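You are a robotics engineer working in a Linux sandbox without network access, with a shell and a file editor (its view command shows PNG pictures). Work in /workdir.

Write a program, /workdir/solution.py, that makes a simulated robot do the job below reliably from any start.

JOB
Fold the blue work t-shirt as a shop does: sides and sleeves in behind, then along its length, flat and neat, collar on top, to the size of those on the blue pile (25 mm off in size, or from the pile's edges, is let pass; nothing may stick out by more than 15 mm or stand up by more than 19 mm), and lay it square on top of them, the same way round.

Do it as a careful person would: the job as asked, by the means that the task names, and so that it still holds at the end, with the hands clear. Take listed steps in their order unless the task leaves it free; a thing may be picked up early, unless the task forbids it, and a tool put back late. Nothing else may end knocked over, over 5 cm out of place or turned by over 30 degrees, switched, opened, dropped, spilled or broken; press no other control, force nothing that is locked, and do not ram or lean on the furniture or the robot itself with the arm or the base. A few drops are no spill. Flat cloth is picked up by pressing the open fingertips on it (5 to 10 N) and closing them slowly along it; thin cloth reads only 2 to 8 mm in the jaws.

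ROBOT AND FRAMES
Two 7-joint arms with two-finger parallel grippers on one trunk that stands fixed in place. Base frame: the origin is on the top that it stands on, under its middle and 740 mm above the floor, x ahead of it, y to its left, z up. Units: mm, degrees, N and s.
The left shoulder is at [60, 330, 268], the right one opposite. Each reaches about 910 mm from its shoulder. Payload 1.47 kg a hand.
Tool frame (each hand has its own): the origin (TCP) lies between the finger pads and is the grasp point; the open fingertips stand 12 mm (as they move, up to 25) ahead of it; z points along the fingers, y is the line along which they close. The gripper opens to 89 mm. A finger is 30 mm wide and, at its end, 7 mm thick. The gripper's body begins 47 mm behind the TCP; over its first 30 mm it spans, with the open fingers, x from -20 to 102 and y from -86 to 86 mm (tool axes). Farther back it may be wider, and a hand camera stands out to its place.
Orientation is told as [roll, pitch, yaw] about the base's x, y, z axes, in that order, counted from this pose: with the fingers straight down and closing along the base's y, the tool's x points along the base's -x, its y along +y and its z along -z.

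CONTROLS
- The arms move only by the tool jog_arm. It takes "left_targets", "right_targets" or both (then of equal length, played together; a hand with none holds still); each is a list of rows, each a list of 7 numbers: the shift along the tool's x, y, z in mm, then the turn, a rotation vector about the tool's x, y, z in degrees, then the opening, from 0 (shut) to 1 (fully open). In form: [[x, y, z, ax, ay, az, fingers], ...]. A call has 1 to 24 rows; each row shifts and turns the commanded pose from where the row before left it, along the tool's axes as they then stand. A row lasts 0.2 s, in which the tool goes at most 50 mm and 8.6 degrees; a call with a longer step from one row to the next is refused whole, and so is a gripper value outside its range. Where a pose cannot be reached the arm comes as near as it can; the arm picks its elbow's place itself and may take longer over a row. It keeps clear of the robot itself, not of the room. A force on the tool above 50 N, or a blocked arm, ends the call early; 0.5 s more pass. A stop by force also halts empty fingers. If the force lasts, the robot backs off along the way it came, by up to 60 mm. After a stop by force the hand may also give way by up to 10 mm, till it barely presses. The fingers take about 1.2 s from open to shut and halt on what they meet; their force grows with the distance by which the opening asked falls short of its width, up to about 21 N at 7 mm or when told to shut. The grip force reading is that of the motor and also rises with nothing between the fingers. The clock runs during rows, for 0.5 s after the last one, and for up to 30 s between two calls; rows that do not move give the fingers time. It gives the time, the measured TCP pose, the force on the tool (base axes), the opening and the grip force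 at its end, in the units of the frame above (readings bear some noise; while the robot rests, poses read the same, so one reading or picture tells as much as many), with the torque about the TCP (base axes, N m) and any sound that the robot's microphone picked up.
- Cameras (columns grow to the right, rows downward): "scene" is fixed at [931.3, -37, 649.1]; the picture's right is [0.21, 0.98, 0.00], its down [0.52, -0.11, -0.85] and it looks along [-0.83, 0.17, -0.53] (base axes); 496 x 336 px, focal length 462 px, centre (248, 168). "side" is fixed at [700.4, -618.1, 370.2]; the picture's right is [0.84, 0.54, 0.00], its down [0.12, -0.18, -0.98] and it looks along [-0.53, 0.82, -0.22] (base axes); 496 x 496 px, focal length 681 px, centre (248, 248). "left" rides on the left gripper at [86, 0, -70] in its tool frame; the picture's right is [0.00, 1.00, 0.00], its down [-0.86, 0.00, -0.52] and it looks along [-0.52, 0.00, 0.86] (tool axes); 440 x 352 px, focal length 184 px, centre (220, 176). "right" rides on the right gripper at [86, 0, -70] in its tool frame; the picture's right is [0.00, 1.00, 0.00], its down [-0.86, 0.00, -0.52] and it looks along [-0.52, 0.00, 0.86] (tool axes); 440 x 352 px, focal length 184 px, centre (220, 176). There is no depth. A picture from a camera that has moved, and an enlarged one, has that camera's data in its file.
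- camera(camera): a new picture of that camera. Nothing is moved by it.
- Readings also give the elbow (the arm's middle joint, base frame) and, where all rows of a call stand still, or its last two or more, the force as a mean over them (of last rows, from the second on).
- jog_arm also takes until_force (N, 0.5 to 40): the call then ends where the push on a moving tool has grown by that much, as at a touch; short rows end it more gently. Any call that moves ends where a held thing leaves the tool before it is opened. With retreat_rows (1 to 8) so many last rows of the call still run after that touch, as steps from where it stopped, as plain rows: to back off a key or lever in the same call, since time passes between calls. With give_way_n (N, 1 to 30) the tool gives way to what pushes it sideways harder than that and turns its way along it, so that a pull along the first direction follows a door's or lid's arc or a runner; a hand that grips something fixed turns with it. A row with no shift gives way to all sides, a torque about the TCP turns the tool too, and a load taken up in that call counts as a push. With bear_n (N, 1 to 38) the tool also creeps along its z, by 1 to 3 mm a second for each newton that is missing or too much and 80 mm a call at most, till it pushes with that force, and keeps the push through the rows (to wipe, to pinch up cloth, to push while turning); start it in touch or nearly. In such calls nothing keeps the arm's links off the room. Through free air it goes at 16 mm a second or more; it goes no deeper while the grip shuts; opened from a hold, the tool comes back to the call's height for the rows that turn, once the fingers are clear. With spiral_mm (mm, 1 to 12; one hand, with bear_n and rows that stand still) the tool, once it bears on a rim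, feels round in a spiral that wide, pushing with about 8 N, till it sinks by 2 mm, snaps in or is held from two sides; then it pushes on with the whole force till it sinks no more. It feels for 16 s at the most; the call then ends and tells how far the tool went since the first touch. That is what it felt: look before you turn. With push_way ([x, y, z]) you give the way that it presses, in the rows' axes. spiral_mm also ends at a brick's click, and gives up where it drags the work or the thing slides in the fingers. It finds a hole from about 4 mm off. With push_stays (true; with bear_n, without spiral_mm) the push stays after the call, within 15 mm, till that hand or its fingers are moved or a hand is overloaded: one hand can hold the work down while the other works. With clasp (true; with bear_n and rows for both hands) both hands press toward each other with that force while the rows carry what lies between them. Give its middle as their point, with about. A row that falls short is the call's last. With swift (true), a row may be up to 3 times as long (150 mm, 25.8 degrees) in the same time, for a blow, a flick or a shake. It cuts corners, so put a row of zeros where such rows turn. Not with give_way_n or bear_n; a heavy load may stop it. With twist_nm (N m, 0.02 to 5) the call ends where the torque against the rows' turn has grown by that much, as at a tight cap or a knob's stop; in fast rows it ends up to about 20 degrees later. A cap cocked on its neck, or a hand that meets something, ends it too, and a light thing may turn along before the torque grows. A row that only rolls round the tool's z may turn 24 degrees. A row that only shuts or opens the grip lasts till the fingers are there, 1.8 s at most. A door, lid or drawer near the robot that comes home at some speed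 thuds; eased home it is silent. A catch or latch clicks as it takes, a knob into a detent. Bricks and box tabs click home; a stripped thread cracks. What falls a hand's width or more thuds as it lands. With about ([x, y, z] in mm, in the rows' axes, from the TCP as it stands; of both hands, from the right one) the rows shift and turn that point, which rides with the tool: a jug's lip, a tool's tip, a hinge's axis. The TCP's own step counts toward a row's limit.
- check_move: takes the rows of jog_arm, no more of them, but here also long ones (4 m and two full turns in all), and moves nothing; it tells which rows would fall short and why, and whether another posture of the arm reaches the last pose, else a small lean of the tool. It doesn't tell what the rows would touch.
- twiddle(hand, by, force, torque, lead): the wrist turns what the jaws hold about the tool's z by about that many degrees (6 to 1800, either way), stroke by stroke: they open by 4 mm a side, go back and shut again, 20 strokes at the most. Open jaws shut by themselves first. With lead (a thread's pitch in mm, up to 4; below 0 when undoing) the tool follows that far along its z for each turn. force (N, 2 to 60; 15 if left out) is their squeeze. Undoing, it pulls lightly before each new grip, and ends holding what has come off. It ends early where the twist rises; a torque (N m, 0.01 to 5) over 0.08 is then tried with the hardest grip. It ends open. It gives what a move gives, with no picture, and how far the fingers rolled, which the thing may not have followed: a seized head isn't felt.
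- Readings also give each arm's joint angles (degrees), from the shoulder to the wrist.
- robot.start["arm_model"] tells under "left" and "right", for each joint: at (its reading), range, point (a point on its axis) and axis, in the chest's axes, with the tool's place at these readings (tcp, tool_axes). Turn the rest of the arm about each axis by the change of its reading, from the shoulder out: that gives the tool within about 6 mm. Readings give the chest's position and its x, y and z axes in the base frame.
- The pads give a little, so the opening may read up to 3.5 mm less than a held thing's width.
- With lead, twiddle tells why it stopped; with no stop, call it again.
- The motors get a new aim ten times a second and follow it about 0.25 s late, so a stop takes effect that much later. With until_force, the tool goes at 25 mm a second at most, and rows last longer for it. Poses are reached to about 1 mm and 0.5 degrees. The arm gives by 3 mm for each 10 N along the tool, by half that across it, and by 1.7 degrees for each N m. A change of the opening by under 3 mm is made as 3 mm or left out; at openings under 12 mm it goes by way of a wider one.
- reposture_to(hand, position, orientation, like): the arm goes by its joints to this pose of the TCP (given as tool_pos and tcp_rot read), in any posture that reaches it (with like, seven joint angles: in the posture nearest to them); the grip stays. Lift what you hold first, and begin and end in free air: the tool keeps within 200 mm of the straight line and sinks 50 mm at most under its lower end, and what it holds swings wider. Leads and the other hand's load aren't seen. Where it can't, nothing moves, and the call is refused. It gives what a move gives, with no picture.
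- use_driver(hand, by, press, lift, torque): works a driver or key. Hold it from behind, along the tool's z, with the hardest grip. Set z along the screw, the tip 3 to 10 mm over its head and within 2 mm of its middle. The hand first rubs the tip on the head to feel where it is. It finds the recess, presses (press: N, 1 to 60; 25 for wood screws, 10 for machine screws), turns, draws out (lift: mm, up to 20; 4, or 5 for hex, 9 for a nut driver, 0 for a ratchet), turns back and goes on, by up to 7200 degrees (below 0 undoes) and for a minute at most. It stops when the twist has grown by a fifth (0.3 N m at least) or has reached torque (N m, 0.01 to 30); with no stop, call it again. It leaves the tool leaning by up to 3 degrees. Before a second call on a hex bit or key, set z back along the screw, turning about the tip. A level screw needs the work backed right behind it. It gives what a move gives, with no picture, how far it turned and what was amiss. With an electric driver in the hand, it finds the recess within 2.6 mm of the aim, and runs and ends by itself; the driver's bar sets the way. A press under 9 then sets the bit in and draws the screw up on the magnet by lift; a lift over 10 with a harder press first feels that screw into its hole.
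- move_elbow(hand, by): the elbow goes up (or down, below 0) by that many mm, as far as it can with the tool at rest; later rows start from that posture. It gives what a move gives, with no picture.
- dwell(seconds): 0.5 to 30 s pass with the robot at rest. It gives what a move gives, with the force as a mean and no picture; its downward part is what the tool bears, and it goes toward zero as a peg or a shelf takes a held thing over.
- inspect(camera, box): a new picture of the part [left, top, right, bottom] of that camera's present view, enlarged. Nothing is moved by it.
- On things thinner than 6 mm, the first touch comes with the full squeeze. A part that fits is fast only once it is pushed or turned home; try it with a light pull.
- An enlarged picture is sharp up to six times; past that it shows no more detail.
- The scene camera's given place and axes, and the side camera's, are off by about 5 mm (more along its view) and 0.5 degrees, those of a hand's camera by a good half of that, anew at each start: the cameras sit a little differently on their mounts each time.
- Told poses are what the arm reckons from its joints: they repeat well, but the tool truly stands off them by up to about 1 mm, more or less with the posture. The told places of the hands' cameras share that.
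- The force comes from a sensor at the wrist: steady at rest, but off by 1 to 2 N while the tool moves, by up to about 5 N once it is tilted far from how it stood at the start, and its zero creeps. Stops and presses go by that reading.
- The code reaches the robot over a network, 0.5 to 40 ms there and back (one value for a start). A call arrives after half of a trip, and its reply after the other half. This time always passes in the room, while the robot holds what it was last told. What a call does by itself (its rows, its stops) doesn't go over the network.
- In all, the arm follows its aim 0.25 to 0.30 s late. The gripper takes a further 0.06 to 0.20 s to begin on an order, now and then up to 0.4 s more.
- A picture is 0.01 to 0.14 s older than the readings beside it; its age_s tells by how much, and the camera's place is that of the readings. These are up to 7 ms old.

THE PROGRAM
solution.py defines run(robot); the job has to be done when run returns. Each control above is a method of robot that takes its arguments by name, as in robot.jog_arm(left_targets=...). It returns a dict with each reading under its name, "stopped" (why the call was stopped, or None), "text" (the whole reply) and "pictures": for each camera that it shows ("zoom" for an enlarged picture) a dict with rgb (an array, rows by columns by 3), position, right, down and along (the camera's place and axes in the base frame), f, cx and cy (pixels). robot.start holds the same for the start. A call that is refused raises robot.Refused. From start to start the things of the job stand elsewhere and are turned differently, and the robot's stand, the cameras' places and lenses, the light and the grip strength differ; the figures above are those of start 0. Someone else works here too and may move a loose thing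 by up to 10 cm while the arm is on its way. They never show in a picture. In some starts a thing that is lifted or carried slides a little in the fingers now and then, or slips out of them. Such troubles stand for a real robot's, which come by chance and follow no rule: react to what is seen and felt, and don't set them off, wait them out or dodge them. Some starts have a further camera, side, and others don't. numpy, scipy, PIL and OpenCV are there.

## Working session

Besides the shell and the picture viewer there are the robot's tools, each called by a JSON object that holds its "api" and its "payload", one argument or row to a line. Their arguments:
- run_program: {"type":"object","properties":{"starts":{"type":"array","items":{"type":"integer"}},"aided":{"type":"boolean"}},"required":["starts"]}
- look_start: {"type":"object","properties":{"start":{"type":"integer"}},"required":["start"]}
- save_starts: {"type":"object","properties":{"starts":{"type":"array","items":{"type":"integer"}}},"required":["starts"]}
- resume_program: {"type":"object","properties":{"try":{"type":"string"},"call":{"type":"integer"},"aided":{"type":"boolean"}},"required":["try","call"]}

Start 0 reads:
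time: 0.0
left_tool_pos: [405.8, 222.5, 302.8]
left_tcp_rot: [0.0, 0.0, 0.0]
left_wrist_force: [0.0, 0.0, 0.0]
left_wrist_torque: [0.0, 0.0, 0.0]
left_gripper_width: 88.9
left_grasp_force: 0.1
left_joint angles: [89.8, -45.1, -51.5, 124.5, -33.7, 87.9, -130.4]
left_elbow: [100.2, 515.1, 498.1]
right_tool_pos: [535.9, -63.4, 343.3]
right_tcp_rot: [0.0, 0.0, 0.0]
right_wrist_force: [0.0, 0.0, 0.0]
right_wrist_torque: [0.0, 0.0, 0.0]
right_gripper_width: 88.9
right_grasp_force: 0.1
right_joint angles: [8.3, 15.2, 25.5, 80.5, -6.5, 85.7, -146.5]
right_elbow: [178.0, -290.1, 538.1]
chest position: [-0.1, -0.0, 268.0]
chest axes: [[1.0, 0.0004, 0.0], [-0.0004, 1.0, 0.0], [0.0, 0.0, 1.0]]
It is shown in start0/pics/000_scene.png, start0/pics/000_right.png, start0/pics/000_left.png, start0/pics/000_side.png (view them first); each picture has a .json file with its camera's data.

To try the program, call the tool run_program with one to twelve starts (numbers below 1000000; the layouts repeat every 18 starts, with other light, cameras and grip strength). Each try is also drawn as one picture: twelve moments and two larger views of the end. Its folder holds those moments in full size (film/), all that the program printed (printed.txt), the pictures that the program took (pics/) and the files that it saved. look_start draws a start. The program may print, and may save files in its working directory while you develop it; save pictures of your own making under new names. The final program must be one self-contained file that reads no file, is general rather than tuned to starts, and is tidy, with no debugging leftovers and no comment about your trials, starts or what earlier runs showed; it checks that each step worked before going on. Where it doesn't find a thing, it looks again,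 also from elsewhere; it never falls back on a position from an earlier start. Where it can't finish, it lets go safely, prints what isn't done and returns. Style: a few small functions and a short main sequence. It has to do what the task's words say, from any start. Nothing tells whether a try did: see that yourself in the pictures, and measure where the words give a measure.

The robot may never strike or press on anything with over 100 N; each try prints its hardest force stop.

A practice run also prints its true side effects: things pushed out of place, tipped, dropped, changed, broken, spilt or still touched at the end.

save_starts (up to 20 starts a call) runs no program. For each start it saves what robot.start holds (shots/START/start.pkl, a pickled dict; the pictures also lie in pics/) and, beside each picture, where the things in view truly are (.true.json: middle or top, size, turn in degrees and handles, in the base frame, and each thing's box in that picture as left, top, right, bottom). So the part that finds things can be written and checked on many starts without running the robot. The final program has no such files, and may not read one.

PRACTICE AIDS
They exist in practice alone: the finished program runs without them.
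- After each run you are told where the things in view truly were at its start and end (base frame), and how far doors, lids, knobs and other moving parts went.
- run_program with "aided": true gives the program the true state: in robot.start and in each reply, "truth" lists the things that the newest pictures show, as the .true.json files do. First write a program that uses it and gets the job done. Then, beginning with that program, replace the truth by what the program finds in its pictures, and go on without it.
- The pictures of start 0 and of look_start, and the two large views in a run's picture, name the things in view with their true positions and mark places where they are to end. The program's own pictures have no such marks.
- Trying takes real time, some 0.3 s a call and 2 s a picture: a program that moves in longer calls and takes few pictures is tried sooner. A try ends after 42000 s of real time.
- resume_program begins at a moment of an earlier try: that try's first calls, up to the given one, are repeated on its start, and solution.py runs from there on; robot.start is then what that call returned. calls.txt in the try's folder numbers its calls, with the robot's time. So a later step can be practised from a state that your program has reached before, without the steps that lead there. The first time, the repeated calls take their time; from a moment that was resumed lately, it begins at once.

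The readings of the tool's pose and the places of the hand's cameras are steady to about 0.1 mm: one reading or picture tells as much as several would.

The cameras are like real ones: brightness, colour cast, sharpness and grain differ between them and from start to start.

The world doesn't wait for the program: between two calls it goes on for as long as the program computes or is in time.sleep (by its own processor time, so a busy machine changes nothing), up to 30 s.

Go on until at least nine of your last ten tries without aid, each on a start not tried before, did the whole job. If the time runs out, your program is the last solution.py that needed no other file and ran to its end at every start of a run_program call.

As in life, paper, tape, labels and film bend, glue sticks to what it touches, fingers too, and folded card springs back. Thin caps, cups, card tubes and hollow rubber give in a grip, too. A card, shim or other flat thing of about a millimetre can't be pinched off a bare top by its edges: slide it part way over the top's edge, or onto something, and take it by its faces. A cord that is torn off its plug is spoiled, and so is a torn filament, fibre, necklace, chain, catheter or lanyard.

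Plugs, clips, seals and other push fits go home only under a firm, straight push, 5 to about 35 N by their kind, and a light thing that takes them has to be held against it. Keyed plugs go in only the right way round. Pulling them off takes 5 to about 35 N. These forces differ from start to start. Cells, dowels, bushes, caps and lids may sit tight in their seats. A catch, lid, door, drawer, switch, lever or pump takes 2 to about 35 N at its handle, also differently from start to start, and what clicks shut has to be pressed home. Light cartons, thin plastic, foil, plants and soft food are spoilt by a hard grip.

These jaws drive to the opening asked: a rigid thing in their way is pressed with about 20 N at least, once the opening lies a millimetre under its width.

```bash
cd /workdir; ls -laR . | head -50; cat start0/pics/*.json; nproc; free -g; python3 -V; python3 -c "import numpy, scipy, cv2, PIL; print(numpy.__version__, scipy.__version__, cv2.__version__, PIL.__version__)"
```

```text
.:
total 16
drwxr-xr-x  4 agent agent 4096 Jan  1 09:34 .
drwxr-xr-x 22 root  root  4096 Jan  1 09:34 ..
drwxr-xr-x  2 agent agent 4096 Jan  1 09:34 pics
drwxr-xr-x  3 agent agent 4096 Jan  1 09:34 start0

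./pics:
total 8
drwxr-xr-x 2 agent agent 4096 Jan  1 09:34 .
drwxr-xr-x 4 agent agent 4096 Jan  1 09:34 ..

./start0:
total 12
drwxr-xr-x 3 agent agent 4096 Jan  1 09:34 .
drwxr-xr-x 4 agent agent 4096 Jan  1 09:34 ..
drwxr-xr-x 2 agent agent 4096 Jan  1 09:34 pics

./start0/pics:
total 1008
drwxr-xr-x 2 agent agent   4096 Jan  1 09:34 .
drwxr-xr-x 3 agent agent   4096 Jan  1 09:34 ..
-rw-r--r-- 1 agent agent    191 Jan  1  1970 000_left.json
-rw-r--r-- 1 agent agent 218392 Jan  1  1970 000_left.png
-rw-r--r-- 1 agent agent    191 Jan  1  1970 000_right.json
-rw-r--r-- 1 agent agent 218295 Jan  1  1970 000_right.png
-rw-r--r-- 1 agent agent    194 Jan  1  1970 000_scene.json
-rw-r--r-- 1 agent agent 275286 Jan  1  1970 000_scene.png
-rw-r--r-- 1 agent agent    195 Jan  1  1970 000_side.json
-rw-r--r-- 1 agent agent 284469 Jan  1  1970 000_side.png
{"position": [319.7, 222.6, 373.0], "right": [-0.0013, 1.0, 0.001], "down": [0.8567, 0.0005, 0.5159], "along": [0.5159, 0.0015, -0.8567], "f": 184.5, "cx": 220.0, "cy": 176.0, "age_s": 0.095}{"position": [449.8, -63.5, 412.8], "right": [0.0002, 1.0, 0.0017], "down": [0.8559, -0.001, 0.5171], "along": [0.5171, 0.0013, -0.8559], "f": 184.5, "cx": 220.0, "cy": 176.0, "age_s": 0.114}{"position": [931.3, -37.0, 649.1], "right": [0.2056, 0.9786, 0.0], "down": [0.5197, -0.1092, -0.8473], "along": [-0.8292, 0.1742, -0.5311], "f": 461.6, "cx": 248.0, "cy": 168.0, "age_s": 0.096}{"position": [700.4, -618.1, 370.2], "right": [0.8426, 0.5385, 0.0], "down": [0.1166, -0.1825, -0.9763], "along": [-0.5257, 0.8226, -0.2165], "f": 681.4, "cx": 248.0, "cy": 248.0, "age_s": 0.096}2
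               total        used        free      shared  buff/cache   available
Mem:               3           0           3           0           0           3
Swap:              0           0           0
Python 3.13.15
2.3.5 1.16.1 4.12.0 12.3.0
```

View /workdir/start0/pics/000_scene.png

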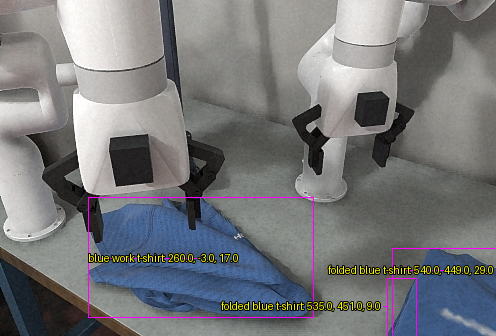

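View /workdir/start0/pics/000_side.png

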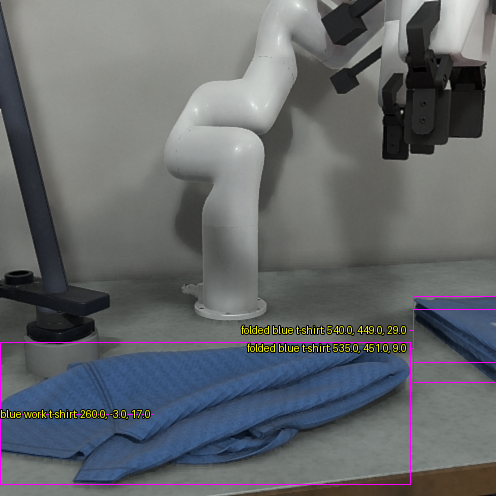

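View /workdir/start0/pics/000_left.png

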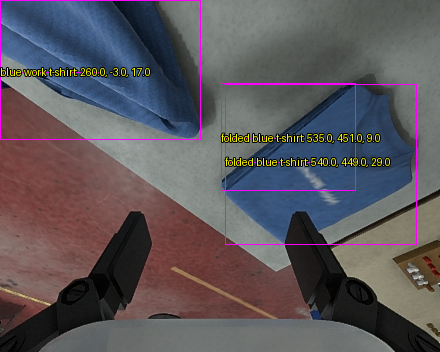

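View /workdir/start0/pics/000_right.png

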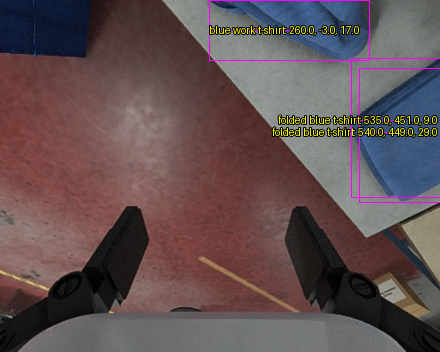

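{"api": "save_starts", "payload": {
  "starts": [0,1,2,3,4,5,6,7,8,9,10,11,12,13,14,15,16,17]
}}

```text
shots/0: start.pkl, pics/000_scene.true.json, pics/000_right.true.json, pics/000_left.true.json, pics/000_side.true.json
shots/1: start.pkl, pics/000_scene.true.json, pics/000_right.true.json, pics/000_left.true.json, pics/000_side.true.json
shots/2: start.pkl, pics/000_scene.true.json, pics/000_right.true.json, pics/000_left.true.json, pics/000_side.true.json
shots/3: start.pkl, pics/000_scene.true.json, pics/000_right.true.json, pics/000_left.true.json, pics/000_side.true.json
shots/4: start.pkl, pics/000_scene.true.json, pics/000_right.true.json, pics/000_left.true.json, pics/000_side.true.json
shots/5: start.pkl, pics/000_scene.true.json, pics/000_right.true.json, pics/000_left.true.json, pics/000_side.true.json
shots/6: start.pkl, pics/000_scene.true.json, pics/000_right.true.json, pics/000_left.true.json, pics/000_side.true.json
shots/7: start.pkl, pics/000_scene.true.json, pics/000_right.true.json, pics/000_left.true.json, pics/000_side.true.json
shots/8: start.pkl, pics/000_scene.true.json, pics/000_right.true.json, pics/000_left.true.json, pics/000_side.true.json
shots/9: start.pkl, pics/000_scene.true.json, pics/000_right.true.json, pics/000_left.true.json, pics/000_side.true.json
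shots/10: start.pkl, pics/000_scene.true.json, pics/000_right.true.json, pics/000_left.true.json, pics/000_side.true.json
shots/11: start.pkl, pics/000_scene.true.json, pics/000_right.true.json, pics/000_left.true.json, pics/000_side.true.json
shots/12: start.pkl, pics/000_scene.true.json, pics/000_right.true.json, pics/000_left.true.json, pics/000_side.true.json
shots/13: start.pkl, pics/000_scene.true.json, pics/000_right.true.json, pics/000_left.true.json, pics/000_side.true.json
shots/14: start.pkl, pics/000_scene.true.json, pics/000_right.true.json, pics/000_left.true.json, pics/000_side.true.json
shots/15: start.pkl, pics/000_scene.true.json, pics/000_right.true.json, pics/000_left.true.json, pics/000_side.true.json
shots/16: start.pkl, pics/000_scene.true.json, pics/000_right.true.json, pics/000_left.true.json, pics/000_side.true.json
shots/17: start.pkl, pics/000_scene.true.json, pics/000_right.true.json, pics/000_left.true.json, pics/000_side.true.json
```

```bash
cd /workdir; ls -R shots/0 shots/1; cat shots/0/pics/*.true.json; python3 -c "
import pickle,pprint
s=pickle.load(open('shots/0/start.pkl','rb'))
for k,v in s.items():
    if k=='pictures':
        for c,p in v.items(): print(c,{a:(b.shape if a=='rgb' else b) for a,b in p.items()})
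    else: print(k, v)
"
```

```text
shots/0:
pics
start.pkl

shots/0/pics:
000_left.json
000_left.png
000_left.true.json
000_right.json
000_right.png
000_right.true.json
000_scene.json
000_scene.png
000_scene.true.json
000_side.json
000_side.png
000_side.true.json

shots/1:
pics
start.pkl

shots/1/pics:
000_left.json
000_left.png
000_left.true.json
000_right.json
000_right.png
000_right.true.json
000_scene.json
000_scene.png
000_scene.true.json
000_side.json
000_side.png
000_side.true.json
{"time_s": 0.0, "things": [{"name": "blue work t-shirt", "centre": [260.0, -3.0, 17.0], "corners": [[427.0, 184.0, 35.0], [52.0, 43.0, 3.0], [77.0, -224.0, 3.0], [368.0, -62.0, 10.0]], "top_z": 65.0, "own_corners": [[237.0, -206.0, 2.0], [282.0, -28.0, 6.0], [282.0, -110.0, 1.0], [63.0, -201.0, 3.0]], "lies_open": 0.29, "neck": [60.0, 14.0, 6.0], "box": [0, 0, 200, 139]}, {"name": "folded blue t-shirt", "centre": [540.0, 449.0, 29.0], "size": [286.0, 372.0, 20.0], "yaw": 45.0, "tilt": 0, "foot_top_z": [20.0, 39.0], "box": [225, 84, 416, 244]}, {"name": "folded blue t-shirt", "centre": [535.0, 451.0, 9.0], "size": [286.0, 372.0, 20.0], "yaw": 42.0, "tilt": 0, "foot_top_z": [-4.0, 22.0], "box": [221, 83, 355, 190]}]}{"time_s": 0.0, "things": [{"name": "blue work t-shirt", "centre": [260.0, -3.0, 17.0], "corners": [[427.0, 184.0, 35.0], [52.0, 43.0, 3.0], [77.0, -224.0, 3.0], [368.0, -62.0, 10.0]], "top_z": 65.0, "own_corners": [[237.0, -206.0, 2.0], [282.0, -28.0, 6.0], [282.0, -110.0, 1.0], [63.0, -201.0, 3.0]], "lies_open": 0.29, "neck": [60.0, 14.0, 6.0], "box": [209, 0, 369, 60]}, {"name": "folded blue t-shirt", "centre": [540.0, 449.0, 29.0], "size": [286.0, 372.0, 20.0], "yaw": 45.0, "tilt": 0, "foot_top_z": [20.0, 39.0], "box": [359, 68, 440, 202]}, {"name": "folded blue t-shirt",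 "centre": [535.0, 451.0, 9.0], "size": [286.0, 372.0, 20.0], "yaw": 42.0, "tilt": 0, "foot_top_z": [-4.0, 22.0], "box": [351, 58, 440, 197]}]}{"time_s": 0.0, "things": [{"name": "blue work t-shirt", "centre": [260.0, -3.0, 17.0], "corners": [[427.0, 184.0, 35.0], [52.0, 43.0, 3.0], [77.0, -224.0, 3.0], [368.0, -62.0, 10.0]], "top_z": 65.0, "own_corners": [[237.0, -206.0, 2.0], [282.0, -28.0, 6.0], [282.0, -110.0, 1.0], [63.0, -201.0, 3.0]], "lies_open": 0.29, "neck": [60.0, 14.0, 6.0], "box": [88, 197, 313, 317]}, {"name": "folded blue t-shirt", "centre": [540.0, 449.0, 29.0], "size": [286.0, 372.0, 20.0], "yaw": 45.0, "tilt": 0, "foot_top_z": [20.0, 39.0], "box": [392, 248, 496, 336]}, {"name": "folded blue t-shirt", "centre": [535.0, 451.0, 9.0], "size": [286.0, 372.0, 20.0], "yaw": 42.0, "tilt": 0, "foot_top_z": [-4.0, 22.0], "box": [387, 278, 416, 336]}]}{"time_s": 0.0, "things": [{"name": "blue work t-shirt", "centre": [260.0, -3.0, 17.0], "corners": [[427.0, 184.0, 35.0], [52.0, 43.0, 3.0], [77.0, -224.0, 3.0], [368.0, -62.0, 10.0]], "top_z": 65.0, "own_corners": [[237.0, -206.0, 2.0], [282.0, -28.0, 6.0], [282.0, -110.0, 1.0], [63.0, -201.0, 3.0]], "lies_open": 0.29, "neck": [60.0, 14.0, 6.0], "box": [0, 342, 410, 484]}, {"name": "folded blue t-shirt", "centre": [540.0, 449.0, 29.0], "size": [286.0, 372.0, 20.0], "yaw": 45.0, "tilt": 0, "foot_top_z": [20.0, 39.0], "box": [413, 296, 496, 362]}, {"name": "folded blue t-shirt", "centre": [535.0, 451.0, 9.0], "size": [286.0, 372.0, 20.0], "yaw": 42.0, "tilt": 0, "foot_top_z": [-4.0, 22.0], "box": [413, 309, 496, 382]}]}stopped None
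text time: 0.0
left_tool_pos: [405.8, 222.5, 302.8]
left_tcp_rot: [0.0, 0.0, 0.0]
left_wrist_force: [0.0, 0.0, 0.0]
left_wrist_torque: [0.0, 0.0, 0.0]
left_gripper_width: 88.9
left_grasp_force: 0.1
left_joint angles: [89.8, -45.1, -51.5, 124.5, -33.7, 87.9, -130.4]
left_elbow: [100.2, 515.1, 498.1]
right_tool_pos: [535.9, -63.4, 343.3]
right_tcp_rot: [0.0, 0.0, 0.0]
right_wrist_force: [0.0, 0.0, 0.0]
right_wrist_torque: [0.0, 0.0, 0.0]
right_gripper_width: 88.9
right_grasp_force: 0.1
right_joint angles: [8.3, 15.2, 25.5, 80.5, -6.5, 85.7, -146.5]
right_elbow: [178.0, -290.1, 538.1]
chest position: [-0.1, -0.0, 268.0]
chest axes: [[1.0, 0.0004, 0.0], [-0.0004, 1.0, 0.0], [0.0, 0.0, 1.0]]
time 0.0
left_tool_pos [405.8, 222.5, 302.8]
left_tcp_rot [0.0, 0.0, 0.0]
left_wrist_force [0.0, 0.0, 0.0]
left_wrist_torque [0.0, 0.0, 0.0]
left_gripper_width 88.9
left_grasp_force 0.1
left_joint angles [89.8, -45.1, -51.5, 124.5, -33.7, 87.9, -130.4]
left_elbow [100.2, 515.1, 498.1]
right_tool_pos [535.9, -63.4, 343.3]
right_tcp_rot [0.0, 0.0, 0.0]
right_wrist_force [0.0, 0.0, 0.0]
right_wrist_torque [0.0, 0.0, 0.0]
right_gripper_width 88.9
right_grasp_force 0.1
right_joint angles [8.3, 15.2, 25.5, 80.5, -6.5, 85.7, -146.5]
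right_elbow [178.0, -290.1, 538.1]
chest position [-0.1, -0.0, 268.0]
chest axes [[1.0, 0.0004, 0.0], [-0.0004, 1.0, 0.0], [0.0, 0.0, 1.0]]
scene {'position': array([931.3, -37. , 649.1]), 'right': array([0.2056, 0.9786, 0.    ]), 'down': array([ 0.5197, -0.1092, -0.8473]), 'along': array([-0.8292,  0.1742, -0.5311]), 'f': 461.6, 'cx': 248.0, 'cy': 168.0, 'age_s': 0.096, 'rgb': (336, 496, 3)}
right {'position': array([449.8, -63.5, 412.8]), 'right': array([2.0e-04, 1.0e+00, 1.7e-03]), 'down': array([ 0.8559, -0.001 ,  0.5171]), 'along': array([ 0.5171,  0.0013, -0.8559]), 'f': 184.5, 'cx': 220.0, 'cy': 176.0, 'age_s': 0.114, 'rgb': (352, 440, 3)}
left {'position': array([319.7, 222.6, 373. ]), 'right': array([-0.0013,  1.    ,  0.001 ]), 'down': array([8.567e-01, 5.000e-04, 5.159e-01]), 'along': array([ 0.5159,  0.0015, -0.8567]), 'f': 184.5, 'cx': 220.0, 'cy': 176.0, 'age_s': 0.095, 'rgb': (352, 440, 3)}
side {'position': array([ 700.4, -618.1,  370.2]), 'right': array([0.8426, 0.5385, 0.    ]), 'down': array([ 0.1166, -0.1825, -0.9763]), 'along': array([-0.5257,  0.8226, -0.2165]), 'f': 681.4, 'cx': 248.0, 'cy': 248.0, 'age_s': 0.096, 'rgb': (496, 496, 3)}
arm_model {'left': {'at': [89.8, -45.08, -51.53, 124.47, -33.68, 87.92, -130.41], 'range': [[-175.0, 175.0], [-116.0, 118.0], [-175.0, 175.0], [-3.0, 181.0], [-175.0, 175.0], [-95.0, 178.0], [-175.0, 175.0]], 'point': [[60.0, 330.0, 0.0], [60.0, 330.0, 0.0], [59.3, 537.5, 206.9], [100.5, 514.6, 230.0], [356.7, 280.1, 282.0], [356.7, 280.1, 282.0], [406.0, 222.3, 185.0]], 'axis': [[0.0, 0.0, -1.0], [1.0, 0.0034, 0.0], [0.0024, -0.7081, -0.7061], [0.6202, 0.555, -0.5545], [-0.6481, 0.7607, 0.0365], [0.7612, 0.6486, -0.0002], [0.0003, 0.0, 1.0]], 'slides': [False, False, False, False, False, False, False], 'tcp': [405.9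, 222.3, 35.2], 'tool_axes': [[-1.0, -0.0005, 0.0003], [-0.0005, 1.0, 0.0], [-0.0003, 0.0, -1.0]]}, 'right': {'at': [8.32, 15.17, 25.47, 80.5, -6.48, 85.72, -146.48], 'range': [[-175.0, 175.0], [-116.0, 118.0], [-175.0, 175.0], [-3.0, 181.0], [-175.0, 175.0], [-95.0, 178.0], [-175.0, 175.0]], 'point': [[60.0, -330.0, 0.0], [60.0, -330.0, 0.0], [135.9, -318.9, 282.8], [177.9, -289.9, 270.4], [472.3, -105.6, 322.0], [472.3, -105.6, 322.0], [535.7, -63.6, 225.1]], 'axis': [[0.0, 0.0, 1.0], [-0.1447, 0.9895, 0.0], [0.259, 0.0379, 0.9651], [-0.5414, 0.8332, 0.1126], [0.8317, 0.5503, -0.0737], [-0.5518, 0.834, 0.0], [0.0008, 0.0006, -1.0]], 'slides': [False, False, False, False, False, False, False], 'tcp': [535.9, -63.5, 75.3], 'tool_axes': [[-1.0, 0.0005, -0.0008], [0.0005, 1.0, 0.0006], [0.0008, 0.0006, -1.0]]}}
```

```bash
cd /workdir; mkdir -p dev; cat > dev/mont.py <<'E'
import pickle, numpy as np, cv2, sys
from PIL import Image
def tile(ims, n, size):
    ims=[cv2.resize(i,size,interpolation=cv2.INTER_AREA) for i in ims]
    while len(ims)%n: ims.append(np.zeros_like(ims[0]))
    return np.vstack([np.hstack(ims[i:i+n]) for i in range(0,len(ims),n)])
if __name__=='__main__':
  for cam,size in (('scene',(400,271)),('left',(330,264)),('right',(330,264))):
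    ims=[]
    for i in range(18):
        s=pickle.load(open(f'shots/{i}/start.pkl','rb'))
        im=s['pictures'][cam]['rgb'].copy()
        cv2.putText(im,str(i),(5,25),0,0.9,(255,255,0),2)
        ims.append(im)
    Image.fromarray(tile(ims,4 if cam=='scene' else 5,size)).save(f'dev/m_{cam}.png')
E
python3 dev/mont.py; python3 -c "
import pickle,json,glob
for i in range(18):
    s=pickle.load(open(f'shots/{i}/start.pkl','rb'))
    print(i, list(s['pictures']), s['pictures']['scene']['position'], s['left_tool_pos'], s['right_tool_pos'], s['chest position'])
    seen={}
    for f in glob.glob(f'shots/{i}/pics/*.true.json'):
        t=json.load(open(f))
        for o in (t if isinstance(t,list) else t.get('things',[])):
            o={k:v for k,v in o.items() if k!='box'}
            seen[json.dumps(o)]=1
    for k in seen: print('    ',k)
"
```

```text
0 ['scene', 'right', 'left', 'side'] [931.3 -37.  649.1] [405.8, 222.5, 302.8] [535.9, -63.4, 343.3] [-0.1, -0.0, 268.0]
     {"name": "blue work t-shirt", "centre": [260.0, -3.0, 17.0], "corners": [[427.0, 184.0, 35.0], [52.0, 43.0, 3.0], [77.0, -224.0, 3.0], [368.0, -62.0, 10.0]], "top_z": 65.0, "own_corners": [[237.0, -206.0, 2.0], [282.0, -28.0, 6.0], [282.0, -110.0, 1.0], [63.0, -201.0, 3.0]], "lies_open": 0.29, "neck": [60.0, 14.0, 6.0]}
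     {"name": "folded blue t-shirt", "centre": [540.0, 449.0, 29.0], "size": [286.0, 372.0, 20.0], "yaw": 45.0, "tilt": 0, "foot_top_z": [20.0, 39.0]}
     {"name": "folded blue t-shirt", "centre": [535.0, 451.0, 9.0], "size": [286.0, 372.0, 20.0], "yaw": 42.0, "tilt": 0, "foot_top_z": [-4.0, 22.0]}
1 ['scene', 'right', 'left', 'side'] [ 748.3 -362.2  574.5] [435.0, 470.5, 267.8] [390.2, -30.2, 327.5] [-0.1, 0.0, 268.0]
     {"name": "blue work t-shirt", "centre": [319.0, 78.0, 17.0], "corners": [[455.0, 289.0, 35.0], [106.0, 92.0, 3.0], [173.0, -168.0, 3.0], [435.0, 37.0, 10.0]], "top_z": 65.0, "own_corners": [[328.0, -126.0, 2.0], [344.0, 57.0, 6.0], [358.0, -23.0, 1.0], [155.0, -148.0, 3.0]], "lies_open": 0.29, "neck": [118.0, 64.0, 6.0]}
     {"name": "folded blue t-shirt", "centre": [604.0, 486.0, 29.0], "size": [286.0, 372.0, 20.0], "yaw": 54.0, "tilt": 0, "foot_top_z": [20.0, 39.0]}
     {"name": "folded blue t-shirt", "centre": [593.0, 478.0, 9.0], "size": [286.0, 372.0, 20.0], "yaw": 51.0, "tilt": 0, "foot_top_z": [-4.0, 22.0]}
2 ['scene', 'right', 'left', 'side'] [865.  231.8 810.8] [423.0, 456.2, 354.0] [463.0, -9.0, 330.6] [-0.1, -0.0, 268.1]
     {"name": "blue work t-shirt", "centre": [302.0, 102.0, 17.0], "corners": [[444.0, 310.0, 35.0], [90.0, 121.0, 3.0], [151.0, -140.0, 3.0], [418.0, 58.0, 10.0]], "top_z": 65.0, "own_corners": [[306.0, -102.0, 2.0], [327.0, 81.0, 6.0], [339.0, 0.0, 1.0], [133.0, -120.0, 3.0]], "lies_open": 0.29, "neck": [102.0, 93.0, 6.0]}
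     {"name": "folded blue t-shirt", "centre": [636.0, 474.0, 29.0], "size": [286.0, 372.0, 20.0], "yaw": 47.0, "tilt": 0, "foot_top_z": [20.0, 39.0]}
     {"name": "folded blue t-shirt", "centre": [628.0, 473.0, 9.0], "size": [286.0, 372.0, 20.0], "yaw": 45.0, "tilt": 0, "foot_top_z": [-4.0, 22.0]}
3 ['scene', 'right', 'left', 'side'] [779.6 401.5 656.9] [351.6, 301.0, 349.8] [462.5, -1.1, 251.5] [0.1, -0.0, 268.1]
     {"name": "blue work t-shirt", "centre": [309.0, 124.0, 17.0], "corners": [[503.0, 282.0, 35.0], [111.0, 202.0, 3.0], [93.0, -66.0, 3.0], [406.0, 48.0, 10.0]], "top_z": 65.0, "own_corners": [[254.0, -73.0, 2.0], [326.0, 96.0, 6.0], [314.0, 15.0, 1.0], [83.0, -41.0, 3.0]], "lies_open": 0.29, "neck": [113.0, 172.0, 6.0]}
4 ['scene', 'right', 'left', 'side'] [843.4 366.1 546.5] [376.2, 269.0, 327.8] [389.7, -31.5, 283.5] [-0.0, -0.1, 268.1]
     {"name": "blue work t-shirt", "centre": [275.0, 92.0, 17.0], "corners": [[447.0, 276.0, 35.0], [69.0, 143.0, 3.0], [88.0, -124.0, 3.0], [382.0, 31.0, 10.0]], "top_z": 65.0, "own_corners": [[248.0, -110.0, 2.0], [297.0, 67.0, 6.0], [296.0, -15.0, 1.0], [74.0, -101.0, 3.0]], "lies_open": 0.29, "neck": [75.0, 114.0, 6.0]}
     {"name": "folded blue t-shirt", "centre": [573.0, 436.0, 29.0], "size": [286.0, 372.0, 20.0], "yaw": 48.0, "tilt": 0, "foot_top_z": [20.0, 39.0]}
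     {"name": "folded blue t-shirt", "centre": [566.0, 434.0, 9.0], "size": [286.0, 372.0, 20.0], "yaw": 45.0, "tilt": 0, "foot_top_z": [-4.0, 22.0]}
5 ['scene', 'right', 'left', 'side'] [759.3 449.9 745.7] [458.9, 370.7, 299.7] [463.2, -18.2, 332.0] [-0.1, 0.0, 267.9]
     {"name": "blue work t-shirt", "centre": [304.0, 94.0, 17.0], "corners": [[499.0, 252.0, 35.0], [107.0, 173.0, 3.0], [89.0, -95.0, 3.0], [402.0, 19.0, 10.0]], "top_z": 65.0, "own_corners": [[249.0, -103.0, 2.0], [322.0, 66.0, 6.0], [310.0, -15.0, 1.0], [78.0, -70.0, 3.0]], "lies_open": 0.3, "neck": [109.0, 143.0, 6.0]}
     {"name": "folded blue t-shirt", "centre": [578.0, 531.0, 29.0], "size": [286.0, 372.0, 20.0], "yaw": 36.0, "tilt": 0, "foot_top_z": [20.0, 39.0]}
     {"name": "folded blue t-shirt", "centre": [574.0, 532.0, 9.0], "size": [286.0, 372.0, 20.0], "yaw": 34.0, "tilt": 0, "foot_top_z": [-4.0, 22.0]}
6 ['scene', 'right', 'left', 'side'] [812.4 256.2 668.8] [362.8, 287.3, 317.7] [462.5, 6.2, 302.0] [-0.1, 0.1, 268.0]
     {"name": "blue work t-shirt", "centre": [298.0, 120.0, 17.0], "corners": [[455.0, 316.0, 35.0], [88.0, 155.0, 3.0], [128.0, -110.0, 3.0], [410.0, 67.0, 10.0]], "top_z": 65.0, "own_corners": [[286.0, -84.0, 2.0], [321.0, 96.0, 6.0], [327.0, 15.0, 1.0], [112.0, -89.0, 3.0]], "lies_open": 0.29, "neck": [97.0, 126.0, 6.0]}
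     {"name": "folded blue t-shirt", "centre": [622.0, 501.0, 29.0], "size": [286.0, 372.0, 20.0], "yaw": 63.0, "tilt": 0, "foot_top_z": [20.0, 39.0]}
7 ['scene', 'right', 'left', 'side'] [927.  460.2 558.4] [401.4, 434.8, 271.0] [463.5, 5.6, 288.5] [0.0, 0.0, 268.1]
     {"name": "blue work t-shirt", "centre": [322.0, 77.0, 17.0], "corners": [[497.0, 257.0, 35.0], [116.0, 133.0, 3.0], [130.0, -135.0, 3.0], [428.0, 14.0, 10.0]], "top_z": 65.0, "own_corners": [[290.0, -124.0, 2.0], [343.0, 52.0, 6.0], [340.0, -30.0, 1.0], [116.0, -112.0, 3.0]], "lies_open": 0.29, "neck": [123.0, 103.0, 6.0]}
     {"name": "folded blue t-shirt", "centre": [634.0, 476.0, 29.0], "size": [286.0, 372.0, 20.0], "yaw": 39.0, "tilt": 0, "foot_top_z": [20.0, 39.0]}
     {"name": "folded blue t-shirt", "centre": [632.0, 480.0, 9.0], "size": [286.0, 372.0, 20.0], "yaw": 37.0, "tilt": 0, "foot_top_z": [-4.0, 22.0]}
8 ['scene', 'right', 'left', 'side'] [842.5 292.8 776.9] [460.2, 446.1, 251.1] [462.0, 15.7, 315.4] [0.0, -0.1, 267.9]
     {"name": "blue work t-shirt", "centre": [328.0, 87.0, 17.0], "corners": [[504.0, 266.0, 35.0], [123.0, 142.0, 3.0], [136.0, -126.0, 3.0], [434.0, 23.0, 10.0]], "top_z": 65.0, "own_corners": [[296.0, -115.0, 2.0], [349.0, 61.0, 6.0], [346.0, -21.0, 1.0], [123.0, -102.0, 3.0]], "lies_open": 0.29, "neck": [129.0, 113.0, 6.0]}
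     {"name": "folded blue t-shirt", "centre": [630.0, 478.0, 29.0], "size": [286.0, 372.0, 20.0], "yaw": 44.0, "tilt": 0, "foot_top_z": [20.0, 39.0]}
     {"name": "folded blue t-shirt", "centre": [625.0, 481.0, 9.0], "size": [286.0, 372.0, 20.0], "yaw": 41.0, "tilt": 0, "foot_top_z": [-4.0, 22.0]}
9 ['scene', 'right', 'left', 'side'] [914.6 335.7 755.7] [400.0, 439.7, 296.1] [557.2, -73.4, 271.0] [0.2, -0.2, 268.0]
     {"name": "blue work t-shirt", "centre": [365.0, 66.0, 17.0], "corners": [[534.0, 250.0, 35.0], [157.0, 115.0, 3.0], [179.0, -153.0, 3.0], [472.0, 6.0, 10.0]], "top_z": 65.0, "own_corners": [[339.0, -137.0, 2.0], [386.0, 41.0, 6.0], [386.0, -41.0, 1.0], [165.0, -130.0, 3.0]], "lies_open": 0.29, "neck": [164.0, 85.0, 6.0]}
     {"name": "folded blue t-shirt", "centre": [662.0, 471.0, 29.0], "size": [286.0, 372.0, 20.0], "yaw": 50.0, "tilt": 0, "foot_top_z": [20.0, 39.0]}
     {"name": "folded blue t-shirt", "centre": [653.0, 467.0, 9.0], "size": [286.0, 372.0, 20.0], "yaw": 48.0, "tilt": 0, "foot_top_z": [-4.0, 22.0]}
10 ['scene', 'right', 'left', 'side'] [962.5 277.  571.1] [424.4, 358.9, 256.9] [462.6, 9.3, 354.3] [0.1, 0.1, 268.1]
     {"name": "blue work t-shirt", "centre": [283.0, 124.0, 17.0], "corners": [[461.0, 301.0, 35.0], [78.0, 183.0, 3.0], [87.0, -85.0, 3.0], [387.0, 59.0, 10.0]], "top_z": 65.0, "own_corners": [[248.0, -77.0, 2.0], [303.0, 98.0, 6.0], [299.0, 17.0, 1.0], [74.0, -61.0, 3.0]], "lies_open": 0.29, "neck": [84.0, 153.0, 6.0]}
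     {"name": "folded blue t-shirt", "centre": [622.0, 475.0, 29.0], "size": [286.0, 372.0, 20.0], "yaw": 36.0, "tilt": 0, "foot_top_z": [20.0, 39.0]}
     {"name": "folded blue t-shirt", "centre": [618.0, 477.0, 9.0], "size": [286.0, 372.0, 20.0], "yaw": 34.0, "tilt": 0, "foot_top_z": [-4.0, 22.0]}
11 ['scene', 'right', 'left', 'side'] [883.1 364.9 784.6] [469.6, 462.3, 339.7] [462.8, -9.0, 352.7] [0.1, 0.1, 267.8]
     {"name": "blue work t-shirt", "centre": [316.0, 99.0, 17.0], "corners": [[482.0, 287.0, 35.0], [108.0, 145.0, 3.0], [135.0, -122.0, 3.0], [424.0, 41.0, 10.0]], "top_z": 65.0, "own_corners": [[294.0, -104.0, 2.0], [338.0, 75.0, 6.0], [339.0, -7.0, 1.0], [120.0, -100.0, 3.0]], "lies_open": 0.29, "neck": [115.0, 115.0, 6.0]}
     {"name": "folded blue t-shirt", "centre": [606.0, 482.0, 29.0], "size": [286.0, 372.0, 20.0], "yaw": 39.0, "tilt": 0, "foot_top_z": [20.0, 39.0]}
     {"name": "folded blue t-shirt", "centre": [604.0, 486.0, 9.0], "size": [286.0, 372.0, 20.0], "yaw": 36.0, "tilt": 0, "foot_top_z": [-4.0, 22.0]}
12 ['scene', 'right', 'left', 'side'] [780.7 124.4 762.1] [347.8, 305.0, 344.2] [462.1, -21.4, 349.0] [0.0, 0.1, 267.8]
     {"name": "blue work t-shirt", "centre": [285.0, 129.0, 17.0], "corners": [[452.0, 316.0, 35.0], [77.0, 176.0, 3.0], [102.0, -92.0, 3.0], [393.0, 70.0, 10.0]], "top_z": 65.0, "own_corners": [[261.0, -74.0, 2.0], [306.0, 104.0, 6.0], [307.0, 22.0, 1.0], [88.0, -69.0, 3.0]], "lies_open": 0.29, "neck": [84.0, 146.0, 6.0]}
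13 ['scene', 'right', 'left', 'side'] [893.2  91.5 725.1] [383.6, 424.5, 291.3] [462.2, -27.9, 275.6] [-0.1, 0.0, 267.9]
     {"name": "blue work t-shirt", "centre": [286.0, 141.0, 17.0], "corners": [[432.0, 345.0, 35.0], [75.0, 164.0, 3.0], [130.0, -99.0, 3.0], [400.0, 94.0, 10.0]], "top_z": 65.0, "own_corners": [[286.0, -64.0, 2.0], [311.0, 118.0, 6.0], [321.0, 37.0, 1.0], [113.0, -78.0, 3.0]], "lies_open": 0.29, "neck": [85.0, 135.0, 6.0]}
     {"name": "folded blue t-shirt", "centre": [594.0, 529.0, 29.0], "size": [286.0, 372.0, 20.0], "yaw": 43.0, "tilt": 0, "foot_top_z": [20.0, 39.0]}
     {"name": "folded blue t-shirt", "centre": [589.0, 532.0, 9.0], "size": [286.0, 372.0, 20.0], "yaw": 41.0, "tilt": 0, "foot_top_z": [-4.0, 22.0]}
14 ['scene', 'right', 'left', 'side'] [1048.3  121.4  558.4] [474.0, 373.0, 305.2] [462.5, -13.1, 281.5] [-0.2, 0.1, 267.9]
     {"name": "blue work t-shirt", "centre": [322.0, 87.0, 17.0], "corners": [[475.0, 286.0, 35.0], [111.0, 118.0, 3.0], [156.0, -146.0, 3.0], [434.0, 37.0, 10.0]], "top_z": 65.0, "own_corners": [[314.0, -117.0, 2.0], [345.0, 64.0, 6.0], [352.0, -17.0, 1.0], [140.0, -125.0, 3.0]], "lies_open": 0.29, "neck": [121.0, 89.0, 6.0]}
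     {"name": "folded blue t-shirt", "centre": [615.0, 482.0, 29.0], "size": [286.0, 372.0, 20.0], "yaw": 47.0, "tilt": 0, "foot_top_z": [20.0, 39.0]}
     {"name": "folded blue t-shirt", "centre": [608.0, 481.0, 9.0], "size": [286.0, 372.0, 20.0], "yaw": 45.0, "tilt": 0, "foot_top_z": [-4.0, 22.0]}
15 ['scene', 'right', 'left', 'side'] [870.4 141.1 717.3] [410.4, 431.2, 252.7] [390.3, -31.0, 288.3] [-0.0, -0.0, 268.2]
     {"name": "blue work t-shirt", "centre": [320.0, 94.0, 17.0], "corners": [[478.0, 288.0, 35.0], [110.0, 130.0, 3.0], [148.0, -136.0, 3.0], [431.0, 40.0, 10.0]], "top_z": 65.0, "own_corners": [[307.0, -110.0, 2.0], [343.0, 70.0, 6.0], [348.0, -12.0, 1.0], [133.0, -114.0, 3.0]], "lies_open": 0.29, "neck": [119.0, 101.0, 6.0]}
     {"name": "folded blue t-shirt", "centre": [587.0, 511.0, 29.0], "size": [286.0, 372.0, 20.0], "yaw": 46.0, "tilt": 0, "foot_top_z": [20.0, 39.0]}
     {"name": "folded blue t-shirt", "centre": [581.0, 512.0, 9.0], "size": [286.0, 372.0, 20.0], "yaw": 43.0, "tilt": 0, "foot_top_z": [-4.0, 22.0]}
16 ['scene', 'right', 'left', 'side'] [756.3 144.8 806.8] [373.3, 273.8, 355.2] [493.3, -87.5, 345.2] [0.2, -0.2, 268.0]
     {"name": "blue work t-shirt", "centre": [278.0, 27.0, 17.0], "corners": [[444.0, 215.0, 35.0], [70.0, 72.0, 3.0], [97.0, -195.0, 3.0], [387.0, -31.0, 10.0]], "top_z": 65.0, "own_corners": [[257.0, -177.0, 2.0], [300.0, 2.0, 6.0], [302.0, -80.0, 1.0], [83.0, -173.0, 3.0]], "lies_open": 0.29, "neck": [78.0, 42.0, 6.0]}
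     {"name": "folded blue t-shirt", "centre": [534.0, 442.0, 29.0], "size": [286.0, 372.0, 20.0], "yaw": 61.0, "tilt": 0, "foot_top_z": [20.0, 39.0]}
     {"name": "folded blue t-shirt", "centre": [529.0, 438.0, 9.0], "size": [286.0, 372.0, 20.0], "yaw": 58.0, "tilt": 0, "foot_top_z": [-4.0, 22.0]}
17 ['scene', 'right', 'left', 'side'] [851.6 578.6 589.3] [469.5, 402.3, 302.7] [462.1, -21.5, 310.6] [0.1, -0.1, 268.1]
     {"name": "blue work t-shirt", "centre": [314.0, 119.0, 17.0], "corners": [[499.0, 288.0, 35.0], [112.0, 186.0, 3.0], [110.0, -82.0, 3.0], [416.0, 49.0, 10.0]], "top_z": 65.0, "own_corners": [[270.0, -81.0, 2.0], [333.0, 92.0, 6.0], [325.0, 11.0, 1.0], [98.0, -58.0, 3.0]], "lies_open": 0.29, "neck": [116.0, 156.0, 6.0]}
     {"name": "folded blue t-shirt", "centre": [570.0, 518.0, 29.0], "size": [286.0, 372.0, 20.0], "yaw": 45.0, "tilt": 0, "foot_top_z": [20.0, 39.0]}
     {"name": "folded blue t-shirt", "centre": [564.0, 520.0, 9.0], "size": [286.0, 372.0, 20.0], "yaw": 43.0, "tilt": 0, "foot_top_z": [-4.0, 22.0]}
```

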